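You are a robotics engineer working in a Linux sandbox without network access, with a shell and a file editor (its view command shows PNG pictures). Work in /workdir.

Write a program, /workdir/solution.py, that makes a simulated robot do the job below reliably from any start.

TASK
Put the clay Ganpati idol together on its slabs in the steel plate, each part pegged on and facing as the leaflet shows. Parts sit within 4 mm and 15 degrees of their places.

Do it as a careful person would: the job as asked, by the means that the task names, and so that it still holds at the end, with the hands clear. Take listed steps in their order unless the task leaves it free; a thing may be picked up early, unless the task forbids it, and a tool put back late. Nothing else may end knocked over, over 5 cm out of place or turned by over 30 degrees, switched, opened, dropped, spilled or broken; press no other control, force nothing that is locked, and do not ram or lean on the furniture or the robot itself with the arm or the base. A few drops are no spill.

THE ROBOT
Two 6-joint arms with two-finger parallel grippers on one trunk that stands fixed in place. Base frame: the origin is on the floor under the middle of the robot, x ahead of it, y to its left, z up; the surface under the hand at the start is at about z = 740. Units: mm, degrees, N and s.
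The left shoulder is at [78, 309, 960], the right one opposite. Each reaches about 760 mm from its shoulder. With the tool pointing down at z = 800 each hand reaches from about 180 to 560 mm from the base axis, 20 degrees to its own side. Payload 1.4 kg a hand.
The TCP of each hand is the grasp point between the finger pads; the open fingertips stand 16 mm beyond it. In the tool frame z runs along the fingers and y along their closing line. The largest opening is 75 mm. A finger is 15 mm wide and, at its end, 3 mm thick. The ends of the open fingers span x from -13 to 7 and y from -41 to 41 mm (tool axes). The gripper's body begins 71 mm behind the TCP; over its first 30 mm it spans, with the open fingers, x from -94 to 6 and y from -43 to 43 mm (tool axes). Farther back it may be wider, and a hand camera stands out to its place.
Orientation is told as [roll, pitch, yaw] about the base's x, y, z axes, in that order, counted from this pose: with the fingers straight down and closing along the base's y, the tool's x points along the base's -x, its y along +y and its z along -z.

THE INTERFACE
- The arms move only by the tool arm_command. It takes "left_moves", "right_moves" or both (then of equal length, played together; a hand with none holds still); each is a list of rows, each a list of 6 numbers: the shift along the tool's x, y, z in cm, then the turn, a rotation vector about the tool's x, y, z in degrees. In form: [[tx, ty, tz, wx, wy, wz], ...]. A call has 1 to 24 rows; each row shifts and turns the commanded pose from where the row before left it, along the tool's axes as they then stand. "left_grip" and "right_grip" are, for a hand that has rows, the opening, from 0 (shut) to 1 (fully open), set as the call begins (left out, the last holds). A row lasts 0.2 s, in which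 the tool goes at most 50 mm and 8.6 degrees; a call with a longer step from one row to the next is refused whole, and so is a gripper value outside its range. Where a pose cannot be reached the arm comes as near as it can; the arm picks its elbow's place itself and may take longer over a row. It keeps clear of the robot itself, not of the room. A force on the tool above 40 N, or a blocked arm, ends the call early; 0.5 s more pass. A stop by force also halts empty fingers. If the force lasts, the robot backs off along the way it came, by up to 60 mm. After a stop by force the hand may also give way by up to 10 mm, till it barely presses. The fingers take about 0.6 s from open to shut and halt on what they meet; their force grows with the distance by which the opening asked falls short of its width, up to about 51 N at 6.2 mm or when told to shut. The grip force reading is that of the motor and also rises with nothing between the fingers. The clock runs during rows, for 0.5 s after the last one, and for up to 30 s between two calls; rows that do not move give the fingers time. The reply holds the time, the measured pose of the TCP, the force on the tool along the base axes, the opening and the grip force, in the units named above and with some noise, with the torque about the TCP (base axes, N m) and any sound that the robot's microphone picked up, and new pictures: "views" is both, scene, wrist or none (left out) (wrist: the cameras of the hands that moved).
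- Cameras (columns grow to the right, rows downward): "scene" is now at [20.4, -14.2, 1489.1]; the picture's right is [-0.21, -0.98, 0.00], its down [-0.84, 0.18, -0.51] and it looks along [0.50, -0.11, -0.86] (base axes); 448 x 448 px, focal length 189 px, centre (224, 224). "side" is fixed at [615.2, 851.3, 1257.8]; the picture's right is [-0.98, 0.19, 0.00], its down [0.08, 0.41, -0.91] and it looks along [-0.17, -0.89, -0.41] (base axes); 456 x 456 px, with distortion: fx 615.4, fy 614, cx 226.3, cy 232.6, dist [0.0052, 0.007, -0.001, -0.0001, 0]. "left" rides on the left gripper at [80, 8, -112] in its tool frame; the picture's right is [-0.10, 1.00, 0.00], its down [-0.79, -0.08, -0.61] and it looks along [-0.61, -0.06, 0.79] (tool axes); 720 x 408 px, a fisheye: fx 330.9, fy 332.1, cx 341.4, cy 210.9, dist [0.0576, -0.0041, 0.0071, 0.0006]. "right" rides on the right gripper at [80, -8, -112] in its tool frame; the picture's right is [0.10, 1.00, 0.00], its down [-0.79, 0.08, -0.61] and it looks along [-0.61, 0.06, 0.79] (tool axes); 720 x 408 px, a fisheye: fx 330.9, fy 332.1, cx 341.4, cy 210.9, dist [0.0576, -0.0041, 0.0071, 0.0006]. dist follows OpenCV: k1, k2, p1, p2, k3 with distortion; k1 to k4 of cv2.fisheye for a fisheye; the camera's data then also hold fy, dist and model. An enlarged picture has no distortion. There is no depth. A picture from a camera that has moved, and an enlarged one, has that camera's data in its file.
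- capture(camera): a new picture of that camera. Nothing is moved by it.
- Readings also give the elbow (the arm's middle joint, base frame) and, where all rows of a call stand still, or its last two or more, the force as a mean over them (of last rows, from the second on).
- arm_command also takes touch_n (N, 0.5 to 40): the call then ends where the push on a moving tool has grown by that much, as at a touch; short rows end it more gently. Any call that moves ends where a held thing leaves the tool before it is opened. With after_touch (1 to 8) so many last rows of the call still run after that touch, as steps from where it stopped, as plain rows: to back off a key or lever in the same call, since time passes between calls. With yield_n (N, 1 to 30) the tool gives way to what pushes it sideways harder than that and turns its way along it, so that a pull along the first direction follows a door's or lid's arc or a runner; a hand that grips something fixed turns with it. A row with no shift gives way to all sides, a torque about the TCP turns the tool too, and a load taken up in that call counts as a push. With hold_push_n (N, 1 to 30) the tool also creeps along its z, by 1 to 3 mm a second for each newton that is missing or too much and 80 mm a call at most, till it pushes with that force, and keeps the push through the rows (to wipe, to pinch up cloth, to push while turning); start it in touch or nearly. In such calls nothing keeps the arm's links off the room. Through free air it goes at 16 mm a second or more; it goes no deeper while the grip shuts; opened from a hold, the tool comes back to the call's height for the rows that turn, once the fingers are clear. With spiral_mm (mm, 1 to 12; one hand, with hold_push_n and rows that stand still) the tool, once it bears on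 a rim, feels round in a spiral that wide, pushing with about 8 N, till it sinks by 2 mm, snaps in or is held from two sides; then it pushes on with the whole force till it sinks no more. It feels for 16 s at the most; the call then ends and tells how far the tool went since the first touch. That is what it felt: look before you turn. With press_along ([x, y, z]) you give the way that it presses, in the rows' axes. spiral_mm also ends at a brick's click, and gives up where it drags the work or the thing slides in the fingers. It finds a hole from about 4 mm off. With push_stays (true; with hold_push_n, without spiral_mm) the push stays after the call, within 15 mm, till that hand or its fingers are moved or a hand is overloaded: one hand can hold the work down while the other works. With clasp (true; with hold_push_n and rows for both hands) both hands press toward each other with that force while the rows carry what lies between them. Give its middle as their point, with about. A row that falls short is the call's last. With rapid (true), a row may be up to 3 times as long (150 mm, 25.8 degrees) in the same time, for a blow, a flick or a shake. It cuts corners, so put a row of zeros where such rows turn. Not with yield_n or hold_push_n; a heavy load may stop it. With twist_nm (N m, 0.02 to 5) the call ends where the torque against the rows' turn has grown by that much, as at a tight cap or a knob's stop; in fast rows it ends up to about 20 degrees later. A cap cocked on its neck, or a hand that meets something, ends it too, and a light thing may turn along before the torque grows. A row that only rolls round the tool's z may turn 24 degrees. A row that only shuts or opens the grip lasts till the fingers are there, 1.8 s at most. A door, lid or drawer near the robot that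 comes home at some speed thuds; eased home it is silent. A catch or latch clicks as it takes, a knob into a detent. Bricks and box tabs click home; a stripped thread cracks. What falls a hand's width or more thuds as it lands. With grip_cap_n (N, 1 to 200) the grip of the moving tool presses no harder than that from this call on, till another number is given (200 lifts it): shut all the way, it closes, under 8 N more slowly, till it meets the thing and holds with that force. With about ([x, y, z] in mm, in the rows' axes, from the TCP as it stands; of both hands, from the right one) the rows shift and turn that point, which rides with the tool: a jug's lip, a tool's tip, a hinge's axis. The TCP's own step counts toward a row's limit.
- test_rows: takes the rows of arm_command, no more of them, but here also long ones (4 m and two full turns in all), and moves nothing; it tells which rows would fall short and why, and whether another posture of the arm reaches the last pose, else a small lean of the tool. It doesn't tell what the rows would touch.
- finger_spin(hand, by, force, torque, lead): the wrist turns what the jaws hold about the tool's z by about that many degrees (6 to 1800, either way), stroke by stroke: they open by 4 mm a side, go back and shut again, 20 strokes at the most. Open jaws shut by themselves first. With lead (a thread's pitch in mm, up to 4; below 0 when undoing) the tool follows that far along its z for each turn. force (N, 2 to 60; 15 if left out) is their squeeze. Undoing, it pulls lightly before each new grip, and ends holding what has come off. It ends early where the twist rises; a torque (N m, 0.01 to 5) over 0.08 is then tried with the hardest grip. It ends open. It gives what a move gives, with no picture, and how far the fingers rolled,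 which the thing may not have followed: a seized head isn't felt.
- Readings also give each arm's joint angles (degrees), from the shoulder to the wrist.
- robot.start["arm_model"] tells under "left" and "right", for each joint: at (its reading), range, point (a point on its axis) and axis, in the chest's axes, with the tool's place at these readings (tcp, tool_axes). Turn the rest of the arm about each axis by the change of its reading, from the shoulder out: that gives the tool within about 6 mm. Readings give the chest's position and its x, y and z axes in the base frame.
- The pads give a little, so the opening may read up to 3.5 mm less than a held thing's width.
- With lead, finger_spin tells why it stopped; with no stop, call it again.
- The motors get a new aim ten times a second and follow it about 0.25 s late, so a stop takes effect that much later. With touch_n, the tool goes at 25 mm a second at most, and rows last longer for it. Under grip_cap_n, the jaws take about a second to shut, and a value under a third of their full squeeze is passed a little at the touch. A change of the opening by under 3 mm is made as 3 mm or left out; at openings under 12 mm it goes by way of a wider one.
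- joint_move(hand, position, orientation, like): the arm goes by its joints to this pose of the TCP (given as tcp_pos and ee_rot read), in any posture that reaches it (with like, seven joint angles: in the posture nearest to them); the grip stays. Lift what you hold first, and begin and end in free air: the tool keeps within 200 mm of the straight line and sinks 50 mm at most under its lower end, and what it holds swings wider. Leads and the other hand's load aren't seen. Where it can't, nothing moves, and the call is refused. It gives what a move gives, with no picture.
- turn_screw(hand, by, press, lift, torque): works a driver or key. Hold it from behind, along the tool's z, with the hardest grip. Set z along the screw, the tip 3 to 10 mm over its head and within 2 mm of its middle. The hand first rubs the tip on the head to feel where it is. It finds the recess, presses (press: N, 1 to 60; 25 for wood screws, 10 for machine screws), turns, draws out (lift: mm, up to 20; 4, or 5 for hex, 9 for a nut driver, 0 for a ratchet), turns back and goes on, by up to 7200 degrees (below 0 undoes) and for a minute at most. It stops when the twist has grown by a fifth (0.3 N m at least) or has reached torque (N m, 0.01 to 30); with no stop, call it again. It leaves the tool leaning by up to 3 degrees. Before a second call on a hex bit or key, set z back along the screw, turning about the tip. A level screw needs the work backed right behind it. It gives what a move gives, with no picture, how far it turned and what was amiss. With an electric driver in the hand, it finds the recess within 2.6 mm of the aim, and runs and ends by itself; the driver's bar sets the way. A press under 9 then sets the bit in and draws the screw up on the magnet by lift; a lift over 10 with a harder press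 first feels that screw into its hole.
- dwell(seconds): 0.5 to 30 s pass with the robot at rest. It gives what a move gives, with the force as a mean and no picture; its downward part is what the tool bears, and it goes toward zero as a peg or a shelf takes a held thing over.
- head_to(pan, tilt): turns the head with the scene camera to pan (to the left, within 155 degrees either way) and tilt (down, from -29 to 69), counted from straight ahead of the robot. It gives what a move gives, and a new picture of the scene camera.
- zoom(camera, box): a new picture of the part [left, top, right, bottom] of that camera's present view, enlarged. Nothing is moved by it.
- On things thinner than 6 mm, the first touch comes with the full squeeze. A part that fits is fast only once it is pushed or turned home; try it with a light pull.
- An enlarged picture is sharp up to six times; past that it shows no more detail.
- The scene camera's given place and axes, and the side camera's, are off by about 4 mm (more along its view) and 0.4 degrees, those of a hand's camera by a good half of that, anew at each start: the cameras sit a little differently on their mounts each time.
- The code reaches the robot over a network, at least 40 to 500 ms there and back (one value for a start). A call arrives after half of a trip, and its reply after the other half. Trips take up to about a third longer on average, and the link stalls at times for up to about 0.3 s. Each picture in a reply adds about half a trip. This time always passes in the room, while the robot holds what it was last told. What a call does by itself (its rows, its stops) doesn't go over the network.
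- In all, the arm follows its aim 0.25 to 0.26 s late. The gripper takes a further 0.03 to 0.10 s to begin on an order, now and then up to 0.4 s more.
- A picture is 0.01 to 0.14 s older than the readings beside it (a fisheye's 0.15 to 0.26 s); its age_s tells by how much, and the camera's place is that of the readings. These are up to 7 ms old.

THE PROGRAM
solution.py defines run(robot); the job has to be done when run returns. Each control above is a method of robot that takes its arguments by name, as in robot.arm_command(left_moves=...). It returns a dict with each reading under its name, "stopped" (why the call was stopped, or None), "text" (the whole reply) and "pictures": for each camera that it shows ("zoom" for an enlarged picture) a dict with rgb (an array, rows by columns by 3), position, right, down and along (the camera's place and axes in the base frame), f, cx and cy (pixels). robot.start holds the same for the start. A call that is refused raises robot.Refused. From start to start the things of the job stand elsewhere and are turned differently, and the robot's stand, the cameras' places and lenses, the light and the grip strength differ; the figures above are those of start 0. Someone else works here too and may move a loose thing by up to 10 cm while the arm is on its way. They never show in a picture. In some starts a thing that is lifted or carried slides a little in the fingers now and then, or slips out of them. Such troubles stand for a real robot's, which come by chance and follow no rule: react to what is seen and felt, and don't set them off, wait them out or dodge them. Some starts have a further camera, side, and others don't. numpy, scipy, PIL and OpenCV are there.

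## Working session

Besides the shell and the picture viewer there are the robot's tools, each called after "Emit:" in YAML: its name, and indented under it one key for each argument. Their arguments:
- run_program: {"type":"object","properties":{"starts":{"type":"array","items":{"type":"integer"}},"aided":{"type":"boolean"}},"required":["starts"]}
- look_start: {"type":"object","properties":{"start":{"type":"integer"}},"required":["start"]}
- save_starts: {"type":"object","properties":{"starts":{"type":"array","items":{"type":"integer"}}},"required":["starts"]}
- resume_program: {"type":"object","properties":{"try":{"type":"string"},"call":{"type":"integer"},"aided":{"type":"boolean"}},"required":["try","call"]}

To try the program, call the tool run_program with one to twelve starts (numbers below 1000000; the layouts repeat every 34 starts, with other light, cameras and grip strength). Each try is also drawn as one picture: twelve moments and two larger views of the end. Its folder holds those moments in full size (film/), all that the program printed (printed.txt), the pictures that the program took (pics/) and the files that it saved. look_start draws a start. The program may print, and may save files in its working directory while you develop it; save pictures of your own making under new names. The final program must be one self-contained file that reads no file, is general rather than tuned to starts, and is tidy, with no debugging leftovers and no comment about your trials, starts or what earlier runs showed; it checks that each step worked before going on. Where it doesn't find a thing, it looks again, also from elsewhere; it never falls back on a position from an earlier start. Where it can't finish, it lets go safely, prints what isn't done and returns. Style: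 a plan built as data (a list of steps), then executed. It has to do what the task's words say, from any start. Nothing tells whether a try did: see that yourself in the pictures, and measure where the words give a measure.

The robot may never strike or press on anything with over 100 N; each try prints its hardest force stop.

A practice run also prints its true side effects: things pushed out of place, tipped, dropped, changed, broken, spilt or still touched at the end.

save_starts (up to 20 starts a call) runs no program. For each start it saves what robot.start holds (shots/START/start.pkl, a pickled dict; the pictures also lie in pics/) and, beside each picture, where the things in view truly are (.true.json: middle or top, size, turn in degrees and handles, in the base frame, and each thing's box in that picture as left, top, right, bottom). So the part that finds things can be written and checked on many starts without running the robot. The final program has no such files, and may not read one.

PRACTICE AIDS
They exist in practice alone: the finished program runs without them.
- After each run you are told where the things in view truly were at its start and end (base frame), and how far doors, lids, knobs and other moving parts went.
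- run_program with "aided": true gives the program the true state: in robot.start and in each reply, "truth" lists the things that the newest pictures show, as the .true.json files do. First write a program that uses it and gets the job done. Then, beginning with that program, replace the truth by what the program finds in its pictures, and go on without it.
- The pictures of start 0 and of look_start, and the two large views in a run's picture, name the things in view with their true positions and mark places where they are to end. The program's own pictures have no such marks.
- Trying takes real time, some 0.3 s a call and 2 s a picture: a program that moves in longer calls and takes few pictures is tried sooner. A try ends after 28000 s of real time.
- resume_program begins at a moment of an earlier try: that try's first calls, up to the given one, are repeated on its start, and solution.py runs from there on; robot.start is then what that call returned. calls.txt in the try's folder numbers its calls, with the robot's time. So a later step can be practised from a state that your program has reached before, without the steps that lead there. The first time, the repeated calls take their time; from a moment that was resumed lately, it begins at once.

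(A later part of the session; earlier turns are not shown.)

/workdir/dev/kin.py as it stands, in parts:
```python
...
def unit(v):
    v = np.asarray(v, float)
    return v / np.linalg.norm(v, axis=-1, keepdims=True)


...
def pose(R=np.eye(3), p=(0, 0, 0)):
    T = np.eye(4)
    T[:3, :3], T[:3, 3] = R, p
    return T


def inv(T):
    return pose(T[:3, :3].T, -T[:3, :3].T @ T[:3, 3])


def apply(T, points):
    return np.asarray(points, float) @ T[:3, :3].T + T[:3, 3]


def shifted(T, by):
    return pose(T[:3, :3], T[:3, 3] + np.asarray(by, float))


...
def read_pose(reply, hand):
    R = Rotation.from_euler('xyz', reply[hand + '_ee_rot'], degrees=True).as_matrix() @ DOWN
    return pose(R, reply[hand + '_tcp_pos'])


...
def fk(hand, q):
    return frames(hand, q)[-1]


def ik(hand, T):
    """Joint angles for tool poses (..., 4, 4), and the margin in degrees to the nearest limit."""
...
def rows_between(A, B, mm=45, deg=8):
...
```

Emit:
run_program:
  starts: [1]
  aided: true

```text
start 1: the program ran to its end; ended at 50 s after 52 calls; force stops 0; side effects: none; picture: runs/004_start1/film.png
truly, at the start (base frame, mm): idol base middle [518.0, -149.0, 760.0], turned -88.0 degrees; belly ball middle [528.0, 90.0, 780.0], turned -90.0 degrees; chest piece middle [496.0, -403.0, 773.0], turned -98.0 degrees; right leg middle [348.0, 61.0, 769.0], turned 89.0 degrees; blessing arm middle [411.0, 201.0, 776.0], turned -90.0 degrees; bolster middle [492.0, 280.0, 763.0], turned -97.0 degrees; ear middle [476.0, 359.0, 745.0], turned -39.0 degrees; left leg middle [407.0, -387.0, 769.0], turned -96.0 degrees; open-handed arm middle [402.0, -481.0, 776.0], turned -90.0 degrees; bolster middle [490.0, -530.0, 763.0], turned -86.0 degrees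; ear middle [589.0, -457.0, 773.0], turned -93.0 degrees; elephant head middle [626.0, 53.0, 778.0], turned -85.0 degrees; trunk middle [744.0, 140.0, 756.0], turned 104.0 degrees; crown middle [706.0, -455.0, 762.0], turned -130.0 degrees; little modak middle [341.0, -579.0, 751.0], turned -126.0 degrees; little mouse middle [387.0, 348.0, 749.0], turned 25.0 degrees
truly, at the end (base frame, mm): idol base middle [518.0, -149.0, 760.0], turned -88.0 degrees; belly ball middle [528.0, 90.0, 780.0], turned -90.0 degrees; chest piece middle [496.0, -403.0, 773.0], turned -98.0 degrees; right leg middle [348.0, 61.0, 769.0], turned 89.0 degrees; blessing arm middle [411.0, 201.0, 776.0], turned -90.0 degrees; bolster middle [492.0, 280.0, 763.0], turned -97.0 degrees; ear middle [476.0, 359.0, 745.0], turned -39.0 degrees; left leg middle [407.0, -387.0, 769.0], turned -96.0 degrees; open-handed arm middle [402.0, -481.0, 776.0], turned -90.0 degrees; bolster middle [490.0, -530.0, 763.0], turned -86.0 degrees; ear middle [589.0, -457.0, 773.0], turned -93.0 degrees; elephant head middle [626.0, 53.0, 778.0], turned -85.0 degrees; trunk middle [744.0, 140.0, 756.0], turned 104.0 degrees; crown middle [706.0, -455.0, 762.0], turned -130.0 degrees; little modak middle [341.0, -579.0, 751.0], turned -126.0 degrees; little mouse middle [387.0, 348.0, 749.0], turned 25.0 degrees
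.1] F [0.3, 0.7, -0.3] None
-y1 0.5s t 30.9 read-cmd [-0.2  1.6 -1.4] [-0.1  0.4 -0.3] dq [ 0.2  0.6 -0.3  0.3 -0.   0.4] fk [-0.2 -0.  -0.5] F [1.1, -0.4, 0.3] None
+z3 0.5s t 31.7 read-cmd [-1.4  1.3 -2.7] [-0.1  0.6 -0.3] dq [ 0.2  0.4  0.1  0.  -0.   0.4] fk [0.1 0.  0.2] F [0.4, -0.7, -0.4] None
+z3 0.5s t 32.7 read-cmd [-0.9  0.4 -3.1] [-0.1  0.6 -0.2] dq [ 0.   0.5  0.1  0.  -0.   0.3] fk [-0.  -0.3 -0.2] F [-0.1, -0.4, -0.8] None
+z3 0.5s t 33.5 read-cmd [-0.6  0.4 -3.7] [-0.1  0.6 -0.2] dq [ 0.   0.5  0.1 -0.1 -0.   0.2] fk [ 0.2 -0.2  0.2] F [-0.5, -0.1, 0.0] None
+z3 0.4s t 34.4 read-cmd [-1.1  0.1 -3.8] [-0.1  0.7 -0.2] dq [ 0.   0.6  0.1  0.  -0.   0.2] fk [-0.1 -0.2  0.3] F [-0.7, -0.3, 0.1] None
-z3 0.5s t 35.2 read-cmd [-0.2  0.8 -1.1] [-0.1  0.4 -0.2] dq [ 0.1  0.4 -0.4  0.3 -0.   0.3] fk [0.5 0.3 0.2] F [1.2, 0.2, 0.1] None
-z3 0.5s t 36.1 read-cmd [-0.5  0.3 -0.9] [-0.1  0.4 -0.2] dq [ 0.   0.3 -0.2  0.2 -0.   0.2] fk [ 0.4 -0.   0. ] F [0.2, 0.0, -1.1] None
-z3 0.5s t 36.9 read-cmd [0.5 0.6 1.6] [-0.   0.1 -0.2] dq [ 0.   0.2 -0.6  0.5 -0.   0.2] fk [ 0.2 -0.1 -0.1] F [0.3, 0.7, -0.4] None
-z3 0.4s t 37.7 read-cmd [0.7 0.4 2.2] [ 0.   0.  -0.2] dq [ 0.   0.1 -0.6  0.6 -0.   0.2] fk [-0.   0.1  0.1] F [-1.0, 0.2, 0.1] None
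-z3 0.5s t 38.6 read-cmd [1.  0.8 2.2] [ 0.  -0.2 -0.2] dq [ 0.   0.  -0.5  0.4 -0.   0.2] fk [-0.1 -0.3 -0.2] F [-0.2, -0.3, 0.9] None
-z3 0.5s t 39.4 read-cmd [-0.1  0.6  2.4] [ 0.  -0.1 -0.2] dq [ 0.  -0.2 -0.3  0.4 -0.   0.2] fk [ 0.1 -0.3  0.2] F [-0.2, -0.1, -0.5] None
dwell t 42.0 read-cmd [-0.1  0.6  2.3] [ 0.  -0.1 -0.2] dq [ 0.  -0.2 -0.3  0.4 -0.   0.2] fk [ 0.1 -0.3  0.3] F [-0.1, 0.8, -0.7] None
dwell t 44.7 read-cmd [-0.2  0.5  2.3] [ 0.  -0.1 -0.2] dq [ 0.  -0.2 -0.3  0.4 -0.   0.2] fk [ 0.2 -0.2  0.3] F [0.1, -0.7, 0.8] None
dwell t 47.4 read-cmd [-0.2  0.5  2.2] [ 0.  -0.1 -0.2] dq [ 0.  -0.1 -0.3  0.4 -0.   0.2] fk [ 0.1 -0.3 -0.2] F [0.4, 0.5, -0.2] None
b 1.8s t 48.7 read-cmd [ 2.2 -0.8  2.8] [ 0.1 -0.3  0.1] dq [-0.2 -0.1 -0.5  0.2  0.2 -0.4] fk [0.  0.3 0.2] F [-1.4, -1.0, 0.7] None
1.009821891784668
0.9110376834869385 {'position': array([ 371.6, -177.7,  940.1]), 'right': array([-0.3,  1. , -0. ]), 'down': array([0.5, 0.2, 0.8]), 'along': array([ 0.8,  0.2, -0.5]), 'f': 723.3, 'cx': 336.6, 'cy': 423.8, 'age_s': 0.189, 'rgb': (720, 720, 3)} dict_keys(['stopped', 'text', '2.19 times; it has an f, cx and cy of its own', 'truth', 'pictures'])
0.40595149993896484
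0.3731987476348877
0.4375481605529785
```

```bash
cd /workdir; d=$(ls -d runs/* | tail -1); cat $d/printed.txt; ls $d/pics
```

```text
/workdir/runs/004_start1 ['.link', 'solution.py', 'printed.txt', 'pics']
parkL 1.3s t 2.6 read-cmd [ 1.3 -0.5 -0.8] [ 0.1  0.1 -0.2] dq [-0.3 -0.1  0.4 -0.4  0.1 -0.1] fk [-0.3  0.1 -0.4] F [-0.3, -2.8, -1.5] None
a 1.0s t 4.7 read-cmd [-1.9 -2.2  1.2] [-0.   0.1  0.1] dq [-0.2 -0.5  0.5  0.1 -0.  -0.3] fk [-0.   0.3 -0.1] F [-1.1, -1.3, -0.6] None
t: 4.7
left_tcp_pos: [151.6, 549.5, 999.2]
left_ee_rot: [0.0, -0.2, 69.8]
left_ft_force: [0.1, -0.6, 0.1]
left_torque: [0.03, -0.09, 0.01]
left_finger_gap: 75.0
left_finger_force: 0.0
left_joint angles: [-69.8, 8.2, 0.0, 91.5, 80.2, 90.0, 0.0]
left_elbow: [80.0, 353.9, 1221.0]
right_tcp_pos: [398.1, -202.2, 901.2]
right_ee_rot: [0.0, 0.1, 10.1]
right_ft_force: [-1.1, -1.3, -0.6]
right_torque: [0.0, 0.0, 0.0]
right_finger_gap: 75.0
right_finger_force: 0.1
right_joint angles: [15.5, 29.2, 0.0, 85.8, 65.1, 90.0, 5.4]
right_elbow: [203.0, -260.1, 1191.1]
right joints allow a turn about the tool's z of: [110.0, -130.0]
chest position: [0.1, -0.0, 960.2]
chest axes: [[1.0, 0.0, 0.0], [0.0, 1.0, 0.0], [0.0, 0.0, 1.0]]
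head pan, tilt: [-10.1, 55.9]
zero 0.4s t 5.5 read-cmd [-1.2 -1.3  1. ] [ 0.  -0.1  0.2] dq [-0.1 -0.4  0.4 -0.  -0.  -0.4] fk [-0.1  0.1 -0.2] F [-1.7, -0.3, 0.8] None
zero 0.5s t 6.4 read-cmd [-1.2 -1.3  1. ] [ 0.  -0.1  0.2] dq [-0.1 -0.4  0.4 -0.  -0.  -0.4] fk [-0.1  0.1 -0.2] F [-1.4, -0.1, 0.8] None
zero 0.4s t 7.2 read-cmd [-1.2 -1.2  1. ] [ 0.  -0.1  0.2] dq [-0.1 -0.4  0.4 -0.  -0.  -0.4] fk [-0.1 -0.  -0.2] F [-1.6, -0.5, 0.4] None
+x1 0.4s t 8.0 read-cmd [-0.6 -0.6  1.4] [ 0.  -0.1  0.2] dq [-0.  -0.3  0.1  0.1 -0.  -0.2] fk [ 0.1 -0.  -0.1] F [-1.7, -0.5, -0.6] None
+x1 0.4s t 8.9 read-cmd [-0.6 -0.2  1. ] [ 0.1 -0.2  0.2] dq [-0.  -0.3  0.2 -0.1 -0.  -0.3] fk [ 0.4 -0.2  0.2] F [-1.1, 0.3, -0.2] None
+x1 0.4s t 9.7 read-cmd [-0.4 -0.2  0.7] [ 0.  -0.1  0.2] dq [-0.1 -0.2  0.1  0.  -0.  -0.3] fk [ 0.2 -0.5  0.3] F [-0.8, -0.4, -1.2] None
+x1 0.4s t 10.6 read-cmd [-0.5 -0.8  0.4] [0.  0.  0.1] dq [-0.  -0.2  0.1  0.  -0.  -0.2] fk [0.  0.3 0. ] F [-1.1, -1.2, -0.5] None
+x1 0.5s t 11.4 read-cmd [-1.  -0.3  1.6] [ 0.  -0.1  0.1] dq [ 0.  -0.4  0.2  0.1 -0.  -0.1] fk [0.1 0.  0. ] F [-1.4, -0.5, -0.1] None
+x1 0.4s t 12.3 read-cmd [0.  0.3 1.2] [ 0.  -0.1  0.1] dq [ 0.  -0.2 -0.1  0.1 -0.  -0.1] fk [0.2 0.  0.3] F [-1.0, 0.7, 0.5] None
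-x1 0.4s t 13.1 read-cmd [1.1 0.5 1.3] [ 0.  -0.2  0.1] dq [ 0.   0.  -0.3  0.2 -0.  -0.1] fk [-0.4 -0.3 -0.2] F [0.8, 0.5, 1.0] None
-x1 0.4s t 14.0 read-cmd [ 0.4  0.  -0.1] [-0.   0.2  0.1] dq [-0.   0.2 -0.3  0.2 -0.  -0.2] fk [-0.2 -0.3 -0.3] F [0.6, -1.1, -0.5] None
-x1 0.4s t 14.8 read-cmd [ 0.3  0.  -1.3] [-0.1  0.3  0.2] dq [-0.1  0.5 -0.3  0.2 -0.  -0.2] fk [-0.1 -0.5 -0.2] F [0.5, 0.6, 0.4] None
-x1 0.4s t 15.7 read-cmd [ 0.3 -0.7 -1.7] [-0.1  0.5  0.2] dq [-0.1  0.6 -0.3  0.2 -0.  -0.2] fk [-0.1 -0.1 -0.4] F [0.2, 0.4, -0.8] None
-x1 0.5s t 16.5 read-cmd [-0.2 -0.8 -1.1] [-0.1  0.5  0.2] dq [-0.1  0.5 -0.4  0.4 -0.  -0.2] fk [ 0.3 -0.3 -0.3] F [0.3, -0.3, -0.1] None
-x1 0.4s t 17.4 read-cmd [ 0.2 -0.5 -1.7] [-0.1  0.5  0.1] dq [-0.1  0.5 -0.3  0.3 -0.  -0.2] fk [-0.2 -0.2 -0.1] F [1.0, 0.2, -0.2] None
-x1 0.4s t 18.2 read-cmd [-0.1 -1.1 -1.3] [-0.1  0.5  0.1] dq [-0.1  0.4 -0.3  0.4 -0.  -0.2] fk [-0.1  0.1  0.2] F [-0.1, -0.4, -0.1] None
-x1 0.4s t 19.0 read-cmd [ 0.3 -0.5 -2. ] [-0.1  0.5  0.1] dq [-0.1  0.5 -0.2  0.2 -0.  -0.2] fk [-0.3 -0.  -0.1] F [1.1, 0.1, 0.2] None
+y1 0.4s t 19.9 read-cmd [ 0.1 -1.  -2. ] [-0.1  0.5  0. ] dq [-0.1  0.5 -0.2  0.3 -0.  -0.2] fk [-0.7  0.  -0.1] F [0.3, -0.6, 0.5] None
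+y1 0.4s t 20.7 read-cmd [-0.4 -1.6 -2. ] [-0.1  0.5  0. ] dq [-0.2  0.4 -0.1  0.2 -0.  -0.2] fk [-0.2 -0.3 -0.1] F [0.5, 0.4, -0.2] None
+y1 0.5s t 21.6 read-cmd [-0.8 -1.  -2.1] [-0.1  0.5  0. ] dq [-0.1  0.4 -0.1  0.2 -0.  -0.2] fk [0.1 0.1 0.4] F [0.4, -0.1, -0.1] None
+y1 0.4s t 22.4 read-cmd [-0.7 -1.7 -2. ] [-0.1  0.5  0. ] dq [-0.2  0.3  0.   0.2 -0.  -0.2] fk [-0.  -0.1  0.3] F [0.3, -0.2, 0.2] None
+y1 0.4s t 23.3 read-cmd [-0.1 -1.6 -1.3] [-0.1  0.3  0. ] dq [-0.3  0.2 -0.1  0.1 -0.  -0.3] fk [ 0.2 -0.2  0.3] F [-0.5, -0.6, 0.1] None
+y1 0.4s t 24.1 read-cmd [-0.3 -0.8 -1.1] [-0.1  0.3  0.1] dq [-0.1  0.2  0.   0.1  0.1 -0.2] fk [-0.3  0.2  0.1] F [-0.3, 0.0, -0.3] None
-y1 0.4s t 24.9 read-cmd [-0.3 -0.6 -1. ] [-0.1  0.3  0. ] dq [-0.1  0.2 -0.1  0.1 -0.  -0.1] fk [-0.   0.1 -0. ] F [0.3, 0.9, -1.3] None
-y1 0.4s t 25.8 read-cmd [-0.1  0.  -1.1] [-0.1  0.3 -0.1] dq [-0.   0.3 -0.2  0.2 -0.   0.1] fk [-0.  -0.1  0.1] F [0.4, -0.2, -1.0] None
-y1 0.5s t 26.6 read-cmd [-0.3  1.6 -0.8] [-0.   0.2  0. ] dq [ 0.2  0.4 -0.3  0.2 -0.   0.2] fk [-0.  -0.1 -0.2] F [1.4, 0.1, -0.4] None
-y1 0.4s t 27.4 read-cmd [ 0.   1.  -1.3] [-0.1  0.3 -0.1] dq [ 0.2  0.4 -0.4  0.2 -0.   0.3] fk [0.1 0.2 0.3] F [-1.1, -0.4, 0.4] None
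-y1 0.4s t 28.3 read-cmd [ 0.3  1.1 -1.3] [-0.1  0.3 -0.2] dq [ 0.1  0.5 -0.4  0.2 -0.   0.3] fk [ 0.  -0.1 -0.1] F [0.8, 0.3, 0.5] None
-y1 0.4s t 29.1 read-cmd [-0.2  1.  -1.5] [-0.1  0.4 -0.2] dq [ 0.1  0.4 -0.2  0.2 -0.   0.3] fk [-0.1  0.  -0.1] F [0.8, -0.8, -0.7] None
-y1 0.4s t 30.0 read-cmd [ 0.   0.5 -1.5] [-0.1  0.4 -0.2] dq [-0.   0.5 -0.3  0.2 -0.   0.3] fk [ 0.2 -0.4 -0.1] F [0.3, 0.7, -0.3] None
-y1 0.5s t 30.9 read-cmd [-0.2  1.6 -1.4] [-0.1  0.4 -0.3] dq [ 0.2  0.6 -0.3  0.3 -0.   0.4] fk [-0.2 -0.  -0.5] F [1.1, -0.4, 0.3] None
+z3 0.5s t 31.7 read-cmd [-1.4  1.3 -2.7] [-0.1  0.6 -0.3] dq [ 0.2  0.4  0.1  0.  -0.   0.4] fk [0.1 0.  0.2] F [0.4, -0.7, -0.4] None
+z3 0.5s t 32.7 read-cmd [-0.9  0.4 -3.1] [-0.1  0.6 -0.2] dq [ 0.   0.5  0.1  0.  -0.   0.3] fk [-0.  -0.3 -0.2] F [-0.1, -0.4, -0.8] None
+z3 0.5s t 33.5 read-cmd [-0.6  0.4 -3.7] [-0.1  0.6 -0.2] dq [ 0.   0.5  0.1 -0.1 -0.   0.2] fk [ 0.2 -0.2  0.2] F [-0.5, -0.1, 0.0] None
+z3 0.4s t 34.4 read-cmd [-1.1  0.1 -3.8] [-0.1  0.7 -0.2] dq [ 0.   0.6  0.1  0.  -0.   0.2] fk [-0.1 -0.2  0.3] F [-0.7, -0.3, 0.1] None
-z3 0.5s t 35.2 read-cmd [-0.2  0.8 -1.1] [-0.1  0.4 -0.2] dq [ 0.1  0.4 -0.4  0.3 -0.   0.3] fk [0.5 0.3 0.2] F [1.2, 0.2, 0.1] None
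-z3 0.5s t 36.1 read-cmd [-0.5  0.3 -0.9] [-0.1  0.4 -0.2] dq [ 0.   0.3 -0.2  0.2 -0.   0.2] fk [ 0.4 -0.   0. ] F [0.2, 0.0, -1.1] None
-z3 0.5s t 36.9 read-cmd [0.5 0.6 1.6] [-0.   0.1 -0.2] dq [ 0.   0.2 -0.6  0.5 -0.   0.2] fk [ 0.2 -0.1 -0.1] F [0.3, 0.7, -0.4] None
-z3 0.4s t 37.7 read-cmd [0.7 0.4 2.2] [ 0.   0.  -0.2] dq [ 0.   0.1 -0.6  0.6 -0.   0.2] fk [-0.   0.1  0.1] F [-1.0, 0.2, 0.1] None
-z3 0.5s t 38.6 read-cmd [1.  0.8 2.2] [ 0.  -0.2 -0.2] dq [ 0.   0.  -0.5  0.4 -0.   0.2] fk [-0.1 -0.3 -0.2] F [-0.2, -0.3, 0.9] None
-z3 0.5s t 39.4 read-cmd [-0.1  0.6  2.4] [ 0.  -0.1 -0.2] dq [ 0.  -0.2 -0.3  0.4 -0.   0.2] fk [ 0.1 -0.3  0.2] F [-0.2, -0.1, -0.5] None
dwell t 42.0 read-cmd [-0.1  0.6  2.3] [ 0.  -0.1 -0.2] dq [ 0.  -0.2 -0.3  0.4 -0.   0.2] fk [ 0.1 -0.3  0.3] F [-0.1, 0.8, -0.7] None
dwell t 44.7 read-cmd [-0.2  0.5  2.3] [ 0.  -0.1 -0.2] dq [ 0.  -0.2 -0.3  0.4 -0.   0.2] fk [ 0.2 -0.2  0.3] F [0.1, -0.7, 0.8] None
dwell t 47.4 read-cmd [-0.2  0.5  2.2] [ 0.  -0.1 -0.2] dq [ 0.  -0.1 -0.3  0.4 -0.   0.2] fk [ 0.1 -0.3 -0.2] F [0.4, 0.5, -0.2] None
b 1.8s t 48.7 read-cmd [ 2.2 -0.8  2.8] [ 0.1 -0.3  0.1] dq [-0.2 -0.1 -0.5  0.2  0.2 -0.4] fk [0.  0.3 0.2] F [-1.4, -1.0, 0.7] None
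1.009821891784668
0.9110376834869385 {'position': array([ 371.6, -177.7,  940.1]), 'right': array([-0.3,  1. , -0. ]), 'down': array([0.5, 0.2, 0.8]), 'along': array([ 0.8,  0.2, -0.5]), 'f': 723.3, 'cx': 336.6, 'cy': 423.8, 'age_s': 0.189, 'rgb': (720, 720, 3)} dict_keys(['stopped', 'text', '2.19 times; it has an f, cx and cy of its own', 'truth', 'pictures'])
0.40595149993896484
0.3731987476348877
0.4375481605529785
000_left.json
000_left.png
000_right.json
000_right.png
000_scene.json
000_scene.png
000_side.json
000_side.png
056_right.json
056_right.png
057_zoom.json
057_zoom.png
058_zoom.json
058_zoom.png
059_scene.json
059_scene.png
060_zoom.json
060_zoom.png
061_zoom.json
061_zoom.png
```

```bash
cd /workdir; cat > dev/mont.py <<'EOF'
import sys,cv2,numpy as np
def mont(ims,out='/workdir/tmp/a.png',cols=3,w=500,h=None,labels=None,rgb=False):
    h=h or w
    rows=(len(ims)+cols-1)//cols
    M=np.zeros((rows*h,cols*w,3),np.uint8)
    for i,im in enumerate(ims):
        if isinstance(im,str): im=cv2.imread(im)
        elif im.ndim==2: im=cv2.cvtColor(im.astype(np.uint8),cv2.COLOR_GRAY2BGR)
        elif rgb: im=im[...,::-1]
        s=min(w/im.shape[1],h/im.shape[0])
        im=cv2.resize(np.ascontiguousarray(im),(int(im.shape[1]*s),int(im.shape[0]*s)),interpolation=cv2.INTER_AREA if s<1 else cv2.INTER_CUBIC)
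        if labels: cv2.putText(im,str(labels[i]),(3,14),0,.45,(0,255,255),1,cv2.LINE_AA)
        M[(i//cols)*h:(i//cols)*h+im.shape[0],(i%cols)*w:(i%cols)*w+im.shape[1]]=im
    cv2.imwrite(out,M)
if __name__=='__main__':
    mont(sys.argv[3:],cols=int(sys.argv[1]),w=int(sys.argv[2]),labels=[f.split('/')[-1][:-4] for f in sys.argv[3:]])
EOF
d=runs/004_start1/pics; python3 dev/mont.py 3 520 $d/05[6-9]*.png $d/06*.png; cat $d/057_zoom.json $d/056_right.json
```

```text
{"position": [371.7, -178.1, 939.8], "right": [-0.2693, 0.9626, -0.0296], "down": [0.504, 0.1671, 0.8474], "along": [0.8207, 0.2133, -0.5302], "f": 1091.8, "cx": 365.3, "cy": 547.2, "age_s": 0.178}{"position": [372.1, -178.9, 939.5], "right": [-0.2669, 0.9633, -0.0302], "down": [0.5046, 0.1665, 0.8472], "along": [0.8211, 0.2109, -0.5304], "f": 330.9, "cx": 341.4, "cy": 210.9, "fy": 332.1, "dist": [0.0576, -0.0041, 0.0071, 0.0006], "model": "fisheye", "age_s": 0.177}
```

View /workdir/tmp/a.png

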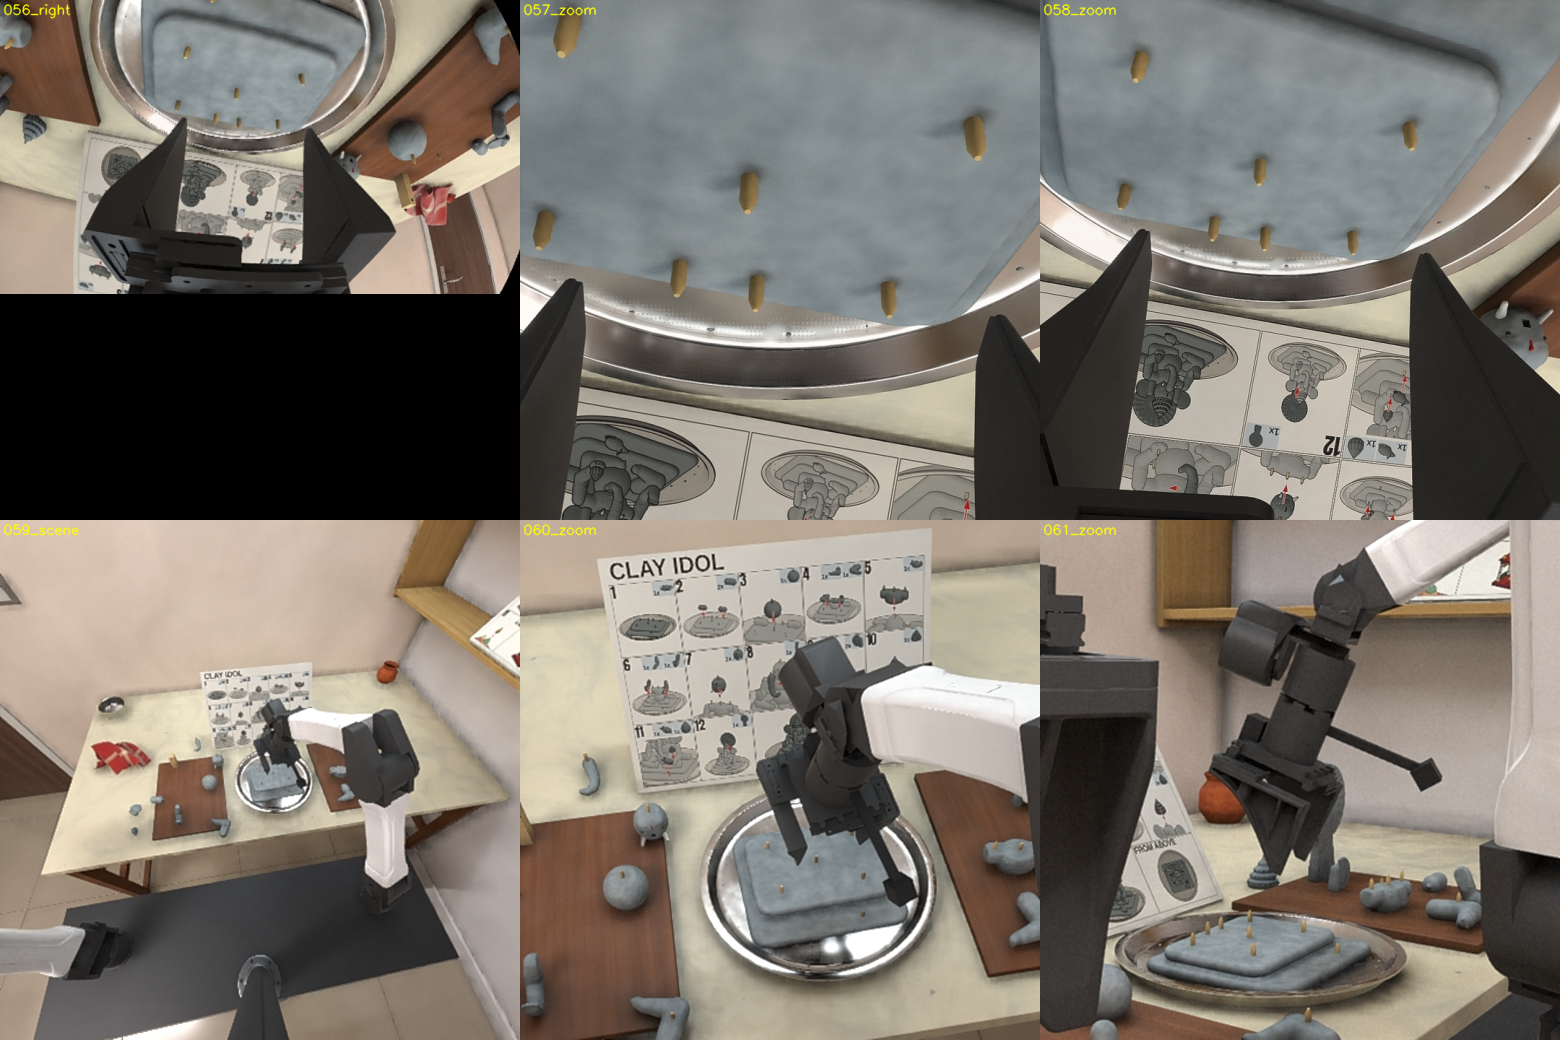

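```bash
cd /workdir; df -h . | tail -1; cat > dev/cam.py <<'EOF'
import numpy as np, cv2
from kin import *

class View:
    """One picture with its camera: T maps camera axes (right, down, along) to the base frame."""
    def __init__(self, picture):
        self.rgb = picture.get('rgb')
        U, _, Vt = np.linalg.svd(np.stack([picture['right'], picture['down'], picture['along']], 1))
        self.T = pose(U @ Vt, picture['position'])
        self.f = np.array([picture['f'], picture.get('fy', picture['f'])])
        self.c = np.array([picture['cx'], picture['cy']])
        self.fisheye = np.asarray(picture['dist']) if picture.get('model') == 'fisheye' else None

    def pixels(self, P):
        """Pixels of points given in camera axes."""
        if self.fisheye is None:
            return P[..., :2] / np.maximum(P[..., 2:], 1.0) * self.f + self.c
        r = np.hypot(P[..., 0], P[..., 1]) + 1e-9
        a = np.arctan2(r, P[..., 2])
        k = self.fisheye
        d = a * (1 + a * a * (k[0] + a * a * (k[1] + a * a * (k[2] + a * a * k[3]))))
        return P[..., :2] * (d / r)[..., None] * self.f + self.c

    def project(self, points):
        return self.pixels(apply(inv(self.T), points))

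    def rays(self, uv):
        m = (np.asarray(uv, float) - self.c) / self.f
        if self.fisheye is None:
            d = np.concatenate([m, np.ones_like(m[..., :1])], -1)
        else:
            r = np.linalg.norm(m, axis=-1, keepdims=True) + 1e-9
            a, k = r.copy(), self.fisheye
            for _ in range(8):
                a = r / (1 + a * a * (k[0] + a * a * (k[1] + a * a * (k[2] + a * a * k[3]))))
            d = np.concatenate([m / r * np.sin(a), np.cos(a)], -1)
        return unit(d) @ self.T[:3, :3].T

    def on_plane(self, uv, z):
        d = self.rays(uv)
        return self.T[:3, 3] + d * ((z - self.T[2, 3]) / d[..., 2:])
EOF
cat > dev/harness.py <<'EOF'
import pickle,time,numpy as np,cv2
from kin import *
from cam import *
np.set_printoptions(precision=1,suppress=True,linewidth=200)
class Rig:
    """Experiment helper: tracks commanded poses and logs every call."""
    def __init__(s,robot):
        s.r=robot; s.last=robot.start; s.log=[]; s.n=0
        s.cmd={h:read_pose(robot.start,h) for h in ('left','right')}
        s.raw={k:View(p) for k,p in robot.start['pictures'].items()}
        s.keep('start',{},robot.start)
    def keep(s,name,args,r,tag=None):
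        e={k:v for k,v in r.items() if k not in('pictures',)}
        e['pictures']={k:{**p,'rgb':cv2.imencode('.png',p['rgb'])[1]} for k,p in r.get('pictures',{}).items()}
        e['_name']=name;e['_args']=args;e['_tag']=tag;e['_cmd']={h:T.copy() for h,T in s.cmd.items()}
        e['_state']={k:v for k,v in s.last.items() if k.startswith(('left','right'))}
        with open('log.pkl','ab') as f: pickle.dump(e,f)
    def call(s,name,tag=None,**a):
        r=getattr(s.r,name)(**a); s.n+=1
        if 'left_tcp_pos' in r: s.last=r
        for k,p in r.get('pictures',{}).items():
            if k!='zoom': s.raw[k]=View(p)
        s.keep(name,a,r,tag); return r
    def rows(s,h,rows,tag=None,**k):
        for i in range(0,len(rows),24):
            kk=dict(k)
            if i+24<len(rows): kk.pop('views',None)
            r=s.call('arm_command',tag=tag,**{h+'_moves':rows[i:i+24]},**kk)
            if r['stopped']: print('STOP',r['stopped']); break
        return r
    def go(s,h,T,mm=45,settle=0,**k):
        rows=rows_between(s.cmd[h],T,mm)+[[0]*6]*settle; s.cmd[h]=T
        return s.rows(h,rows,**k)
    def gojoint(s,h,T,settle=0,**k):
        q0=ik(h,s.cmd[h])[0];q1=ik(h,T)[0]
        n=int(np.ceil(np.abs(q1-q0).max()/4))+1
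        P=[s.cmd[h]]+[fk(h,q0+(q1-q0)*t) for t in np.linspace(0,1,n+1)[1:]]
        keep=[P[0]]
        for a,b in zip(P[1:-1],P[2:]):
            if len(rows_between(keep[-1],b))>1: keep.append(a)
        keep.append(T)
        rows=sum((rows_between(a,b) for a,b in zip(keep,keep[1:])),[])+[[0]*6]*settle
        s.cmd[h]=T
        return s.rows(h,rows,**k)
    def park(s,h):
        g=1 if h=='left' else -1
        s.go(h,shifted(s.cmd[h],(0,0,max(0,1000-s.cmd[h][2,3]))))
        return s.gojoint(h,fk(h,[g*100,-10,105,75,0,0]))
    def zoom(s,camera,uv,half,tag=None):
        H,W=s.raw[camera].rgb.shape[:2]
        u=np.clip(uv[0],half,W-half);v=np.clip(uv[1],half,H-half)
        r=s.call('zoom',tag=tag,camera=camera,box=[int(u-half),int(v-half),int(u-half)+int(2*half),int(v-half)+int(2*half)])
        return View(r['pictures']['zoom'])
def load(path):
    out=[]
    with open(path+'/log.pkl','rb') as f:
        while True:
            try: out.append(pickle.load(f))
            except EOFError: break
    return out
def view_of(e,k=None):
    p=e['pictures'][k or next(iter(e['pictures']))]
    return View({**p,'rgb':cv2.imdecode(p['rgb'],1)})
EOF
cat > solution.py <<'EOF'
import sys; sys.path.insert(0,'/workdir/dev')
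from harness import *
def run(robot):
    g=Rig(robot)
    g.park('left');g.park('right')
    g.call('head_to',pan=-15,tilt=58,tag='head')
    g.call('capture',camera='side')
    truth=robot.start['truth']
    v=g.raw['scene']
    pts=np.array([[x,y,750] for x in (200,800) for y in (-720,440)])
    uv=v.project(pts);lo=uv.min(0);hi=uv.max(0)
    for b in np.arange(lo[1]+30,hi[1]+20,66):
        for a in np.arange(lo[0]+30,hi[0]+20,66):
            g.zoom('scene',(a,b),37.5,tag='tile')
    for i,t in enumerate(truth):
        uv=g.raw['side'].project(np.array(t['centre']))
        if i and (uv>10).all() and (uv<446).all(): g.zoom('side',uv,38,tag=('side',i))
    print(g.n)
EOF
```

```text
/dev/vda        252G  1.5G   80G   2% /
```

Emit:
run_program:
  starts: [0,2,3,12]
  aided: true

```text
start 0: the program ran to its end; ended at 30 s after 36 calls; force stops 0; side effects: none; picture: runs/005_start0/film.png
truly, at the start (base frame, mm): idol base middle [475.0, -196.0, 760.0], turned -89.0 degrees; belly ball middle [478.0, 40.0, 780.0], turned -90.0 degrees; chest piece middle [479.0, -447.0, 773.0], turned -78.0 degrees; right leg middle [274.0, 16.0, 759.0], turned 156.0 degrees; blessing arm middle [333.0, 289.0, 764.0], turned 82.0 degrees; bolster middle [485.0, 199.0, 763.0], turned -9.0 degrees; ear middle [435.0, 265.0, 745.0], turned 167.0 degrees; left leg middle [372.0, -429.0, 769.0], turned 33.0 degrees; open-handed arm middle [353.0, -543.0, 776.0], turned -90.0 degrees; bolster middle [438.0, -559.0, 763.0], turned -23.0 degrees; ear middle [533.0, -400.0, 773.0], turned 99.0 degrees; elephant head middle [685.0, 66.0, 767.0], turned -27.0 degrees; trunk middle [516.0, 125.0, 768.0], turned -61.0 degrees; crown middle [679.0,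 -526.0, 762.0], turned -91.0 degrees; little modak middle [372.0, -610.0, 763.0], turned 117.0 degrees; little mouse middle [303.0, 221.0, 761.0], turned -162.0 degrees
truly, at the end (base frame, mm): idol base middle [475.0, -196.0, 760.0], turned -89.0 degrees; belly ball middle [478.0, 40.0, 780.0], turned -90.0 degrees; chest piece middle [479.0, -447.0, 773.0], turned -78.0 degrees; right leg middle [274.0, 16.0, 759.0], turned 156.0 degrees; blessing arm middle [333.0, 289.0, 764.0], turned 82.0 degrees; bolster middle [485.0, 199.0, 763.0], turned -9.0 degrees; ear middle [435.0, 265.0, 745.0], turned 167.0 degrees; left leg middle [372.0, -429.0, 769.0], turned 33.0 degrees; open-handed arm middle [353.0, -543.0, 776.0], turned -90.0 degrees; bolster middle [438.0, -559.0, 763.0], turned -23.0 degrees; ear middle [533.0, -400.0, 773.0], turned 99.0 degrees; elephant head middle [685.0, 66.0, 767.0], turned -27.0 degrees; trunk middle [516.0, 125.0, 768.0], turned -61.0 degrees; crown middle [679.0, -526.0, 762.0], turned -91.0 degrees; little modak middle [372.0, -610.0, 763.0], turned 117.0 degrees; little mouse middle [303.0, 221.0, 761.0], turned -162.0 degrees
36

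start 2: the program ran to its end; ended at 16 s after 33 calls; force stops 0; side effects: none; picture: runs/005_start2/film.png
truly, at the start (base frame, mm): idol base middle [515.0, -148.0, 760.0], turned -92.0 degrees; belly ball middle [528.0, 90.0, 780.0], turned -90.0 degrees; chest piece middle [522.0, -430.0, 773.0], turned -82.0 degrees; right leg middle [388.0, 127.0, 769.0], turned 174.0 degrees; blessing arm middle [410.0, 274.0, 776.0], turned -93.0 degrees; bolster middle [392.0, 354.0, 751.0], turned 70.0 degrees; ear middle [545.0, 320.0, 745.0], turned 100.0 degrees; left leg middle [431.0, -367.0, 769.0], turned 94.0 degrees; open-handed arm middle [402.0, -481.0, 776.0], turned -90.0 degrees; bolster middle [490.0, -530.0, 763.0], turned -86.0 degrees; ear middle [565.0, -506.0, 773.0], turned 141.0 degrees; elephant head middle [688.0, 221.0, 769.0], turned -163.0 degrees; trunk middle [563.0, 211.0, 768.0], turned -152.0 degrees; crown middle [623.0, -360.0, 774.0], turned -90.0 degrees; little modak middle [371.0, -519.0, 763.0], turned -156.0 degrees; little mouse middle [472.0, 271.0, 761.0], turned -81.0 degrees
truly, at the end (base frame, mm): idol base middle [515.0, -148.0, 760.0], turned -92.0 degrees; belly ball middle [528.0, 90.0, 780.0], turned -90.0 degrees; chest piece middle [522.0, -430.0, 773.0], turned -82.0 degrees; right leg middle [388.0, 127.0, 769.0], turned 174.0 degrees; blessing arm middle [410.0, 274.0, 776.0], turned -93.0 degrees; bolster middle [392.0, 354.0, 751.0], turned 70.0 degrees; ear middle [545.0, 320.0, 745.0], turned 100.0 degrees; left leg middle [431.0, -367.0, 769.0], turned 94.0 degrees; open-handed arm middle [402.0, -481.0, 776.0], turned -90.0 degrees; bolster middle [490.0, -530.0, 763.0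], turned -86.0 degrees; ear middle [565.0, -506.0, 773.0], turned 141.0 degrees; elephant head middle [688.0, 221.0, 769.0], turned -163.0 degrees; trunk middle [563.0, 211.0, 768.0], turned -152.0 degrees; crown middle [623.0, -360.0, 774.0], turned -90.0 degrees; little modak middle [371.0, -519.0, 763.0], turned -156.0 degrees; little mouse middle [472.0, 271.0, 761.0], turned -81.0 degrees
33

start 3: the program ran to its end; ended at 15 s after 33 calls; force stops 0; side effects: none; picture: runs/005_start3/film.png
truly, at the start (base frame, mm): idol base middle [533.0, -240.0, 760.0], turned -90.0 degrees; belly ball middle [511.0, -13.0, 780.0], turned -90.0 degrees; chest piece middle [563.0, -449.0, 773.0], turned 153.0 degrees; right leg middle [385.0, -35.0, 769.0], turned 8.0 degrees; blessing arm middle [350.0, 86.0, 776.0], turned -31.0 degrees; bolster middle [589.0, 224.0, 751.0], turned 9.0 degrees; ear middle [487.0, 96.0, 773.0], turned 13.0 degrees; left leg middle [404.0, -498.0, 769.0], turned -11.0 degrees; open-handed arm middle [402.0, -581.0, 776.0], turned -90.0 degrees; bolster middle [523.0, -585.0, 763.0], turned 79.0 degrees; ear middle [587.0, -628.0, 773.0], turned -74.0 degrees; elephant head middle [727.0, 42.0, 767.0], turned 39.0 degrees; trunk middle [623.0, 149.0, 771.0], turned -72.0 degrees; crown middle [732.0, -547.0, 762.0], turned 111.0 degrees; little modak middle [349.0, -665.0, 763.0], turned -162.0 degrees; little mouse middle [550.0, 118.0, 761.0], turned -117.0 degrees
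truly, at the end (base frame, mm): idol base middle [533.0, -240.0, 760.0], turned -90.0 degrees; belly ball middle [511.0, -13.0, 780.0], turned -90.0 degrees; chest piece middle [563.0, -449.0, 773.0], turned 153.0 degrees; right leg middle [385.0, -35.0, 769.0], turned 8.0 degrees; blessing arm middle [350.0, 86.0, 776.0], turned -31.0 degrees; bolster middle [589.0, 224.0, 751.0], turned 9.0 degrees; ear middle [487.0, 96.0, 773.0], turned 13.0 degrees; left leg middle [404.0, -498.0, 769.0], turned -11.0 degrees; open-handed arm middle [402.0, -581.0, 776.0], turned -90.0 degrees; bolster middle [523.0, -585.0, 763.0], turned 79.0 degrees; ear middle [587.0, -628.0, 773.0], turned -74.0 degrees; elephant head middle [727.0, 42.0, 767.0], turned 39.0 degrees; trunk middle [623.0, 149.0, 771.0], turned -72.0 degrees; crown middle [732.0, -547.0, 762.0], turned 111.0 degrees; little modak middle [349.0, -665.0, 763.0], turned -162.0 degrees; little mouse middle [550.0, 118.0, 761.0], turned -117.0 degrees
33

start 12: the program ran to its end; ended at 20 s after 36 calls; force stops 0; side effects: none; picture: runs/005_start12/film.png
truly, at the start (base frame, mm): idol base middle [524.0, -137.0, 760.0], turned -90.0 degrees; belly ball middle [525.0, 91.0, 780.0], turned -90.0 degrees; chest piece middle [508.0, -350.0, 773.0], turned 75.0 degrees; right leg middle [350.0, 164.0, 769.0], turned 153.0 degrees; blessing arm middle [438.0, 340.0, 764.0], turned -142.0 degrees; bolster middle [360.0, 338.0, 751.0], turned 13.0 degrees; ear middle [473.0, 244.0, 773.0], turned 176.0 degrees; left leg middle [392.0, -366.0, 769.0], turned 116.0 degrees; open-handed arm middle [398.0, -487.0, 776.0], turned -87.0 degrees; bolster middle [521.0, -467.0, 763.0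], turned 3.0 degrees; ear middle [583.0, -516.0, 773.0], turned -164.0 degrees; elephant head middle [655.0, 131.0, 778.0], turned 21.0 degrees; trunk middle [751.0, 234.0, 756.0], turned 104.0 degrees; crown middle [735.0, -451.0, 762.0], turned -90.0 degrees; little modak middle [482.0, -555.0, 763.0], turned 177.0 degrees; little mouse middle [490.0, 188.0, 761.0], turned 73.0 degrees
truly, at the end (base frame, mm): idol base middle [524.0, -137.0, 760.0], turned -90.0 degrees; belly ball middle [525.0, 91.0, 780.0], turned -90.0 degrees; chest piece middle [508.0, -350.0, 773.0], turned 75.0 degrees; right leg middle [350.0, 164.0, 769.0], turned 153.0 degrees; blessing arm middle [438.0, 340.0, 764.0], turned -142.0 degrees; bolster middle [360.0, 338.0, 751.0], turned 13.0 degrees; ear middle [473.0, 244.0, 773.0], turned 176.0 degrees; left leg middle [392.0, -366.0, 769.0], turned 116.0 degrees; open-handed arm middle [398.0, -487.0, 776.0], turned -87.0 degrees; bolster middle [521.0, -467.0, 763.0], turned 3.0 degrees; ear middle [583.0, -516.0, 773.0], turned -164.0 degrees; elephant head middle [655.0, 131.0, 778.0], turned 21.0 degrees; trunk middle [751.0, 234.0, 756.0], turned 104.0 degrees; crown middle [735.0, -451.0, 762.0], turned -90.0 degrees; little modak middle [482.0, -555.0, 763.0], turned 177.0 degrees; little mouse middle [490.0, 188.0, 761.0], turned 73.0 degrees
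36
```

```bash
cd /workdir; ls runs; du -sh runs/*
```

```text
002_start1
003_start1
004_start1
005_start0
005_start12
005_start2
005_start3
1.5M	runs/002_start1
6.3M	runs/003_start1
7.0M	runs/004_start1
20M	runs/005_start0
22M	runs/005_start12
22M	runs/005_start2
24M	runs/005_start3
```

```bash
cd /workdir; cat > tmp/v.py <<'EOF'
import sys; sys.path.insert(0,'/workdir/dev')
from harness import *
from mont import mont
L=load('runs/005_start12')
ims=[view_of(e).rgb for e in L if e['_tag'] and e['_tag'][0]=='side']
mont(ims,cols=5,w=330,rgb=True)
L=load('runs/005_start0')
ims=[view_of(e).rgb for e in L if e['_tag'] in('tile','head')]
mont(ims,cols=5,w=330,rgb=True,out='tmp/b.png')
EOF
python3 tmp/v.py
```

```text
(no output)
```

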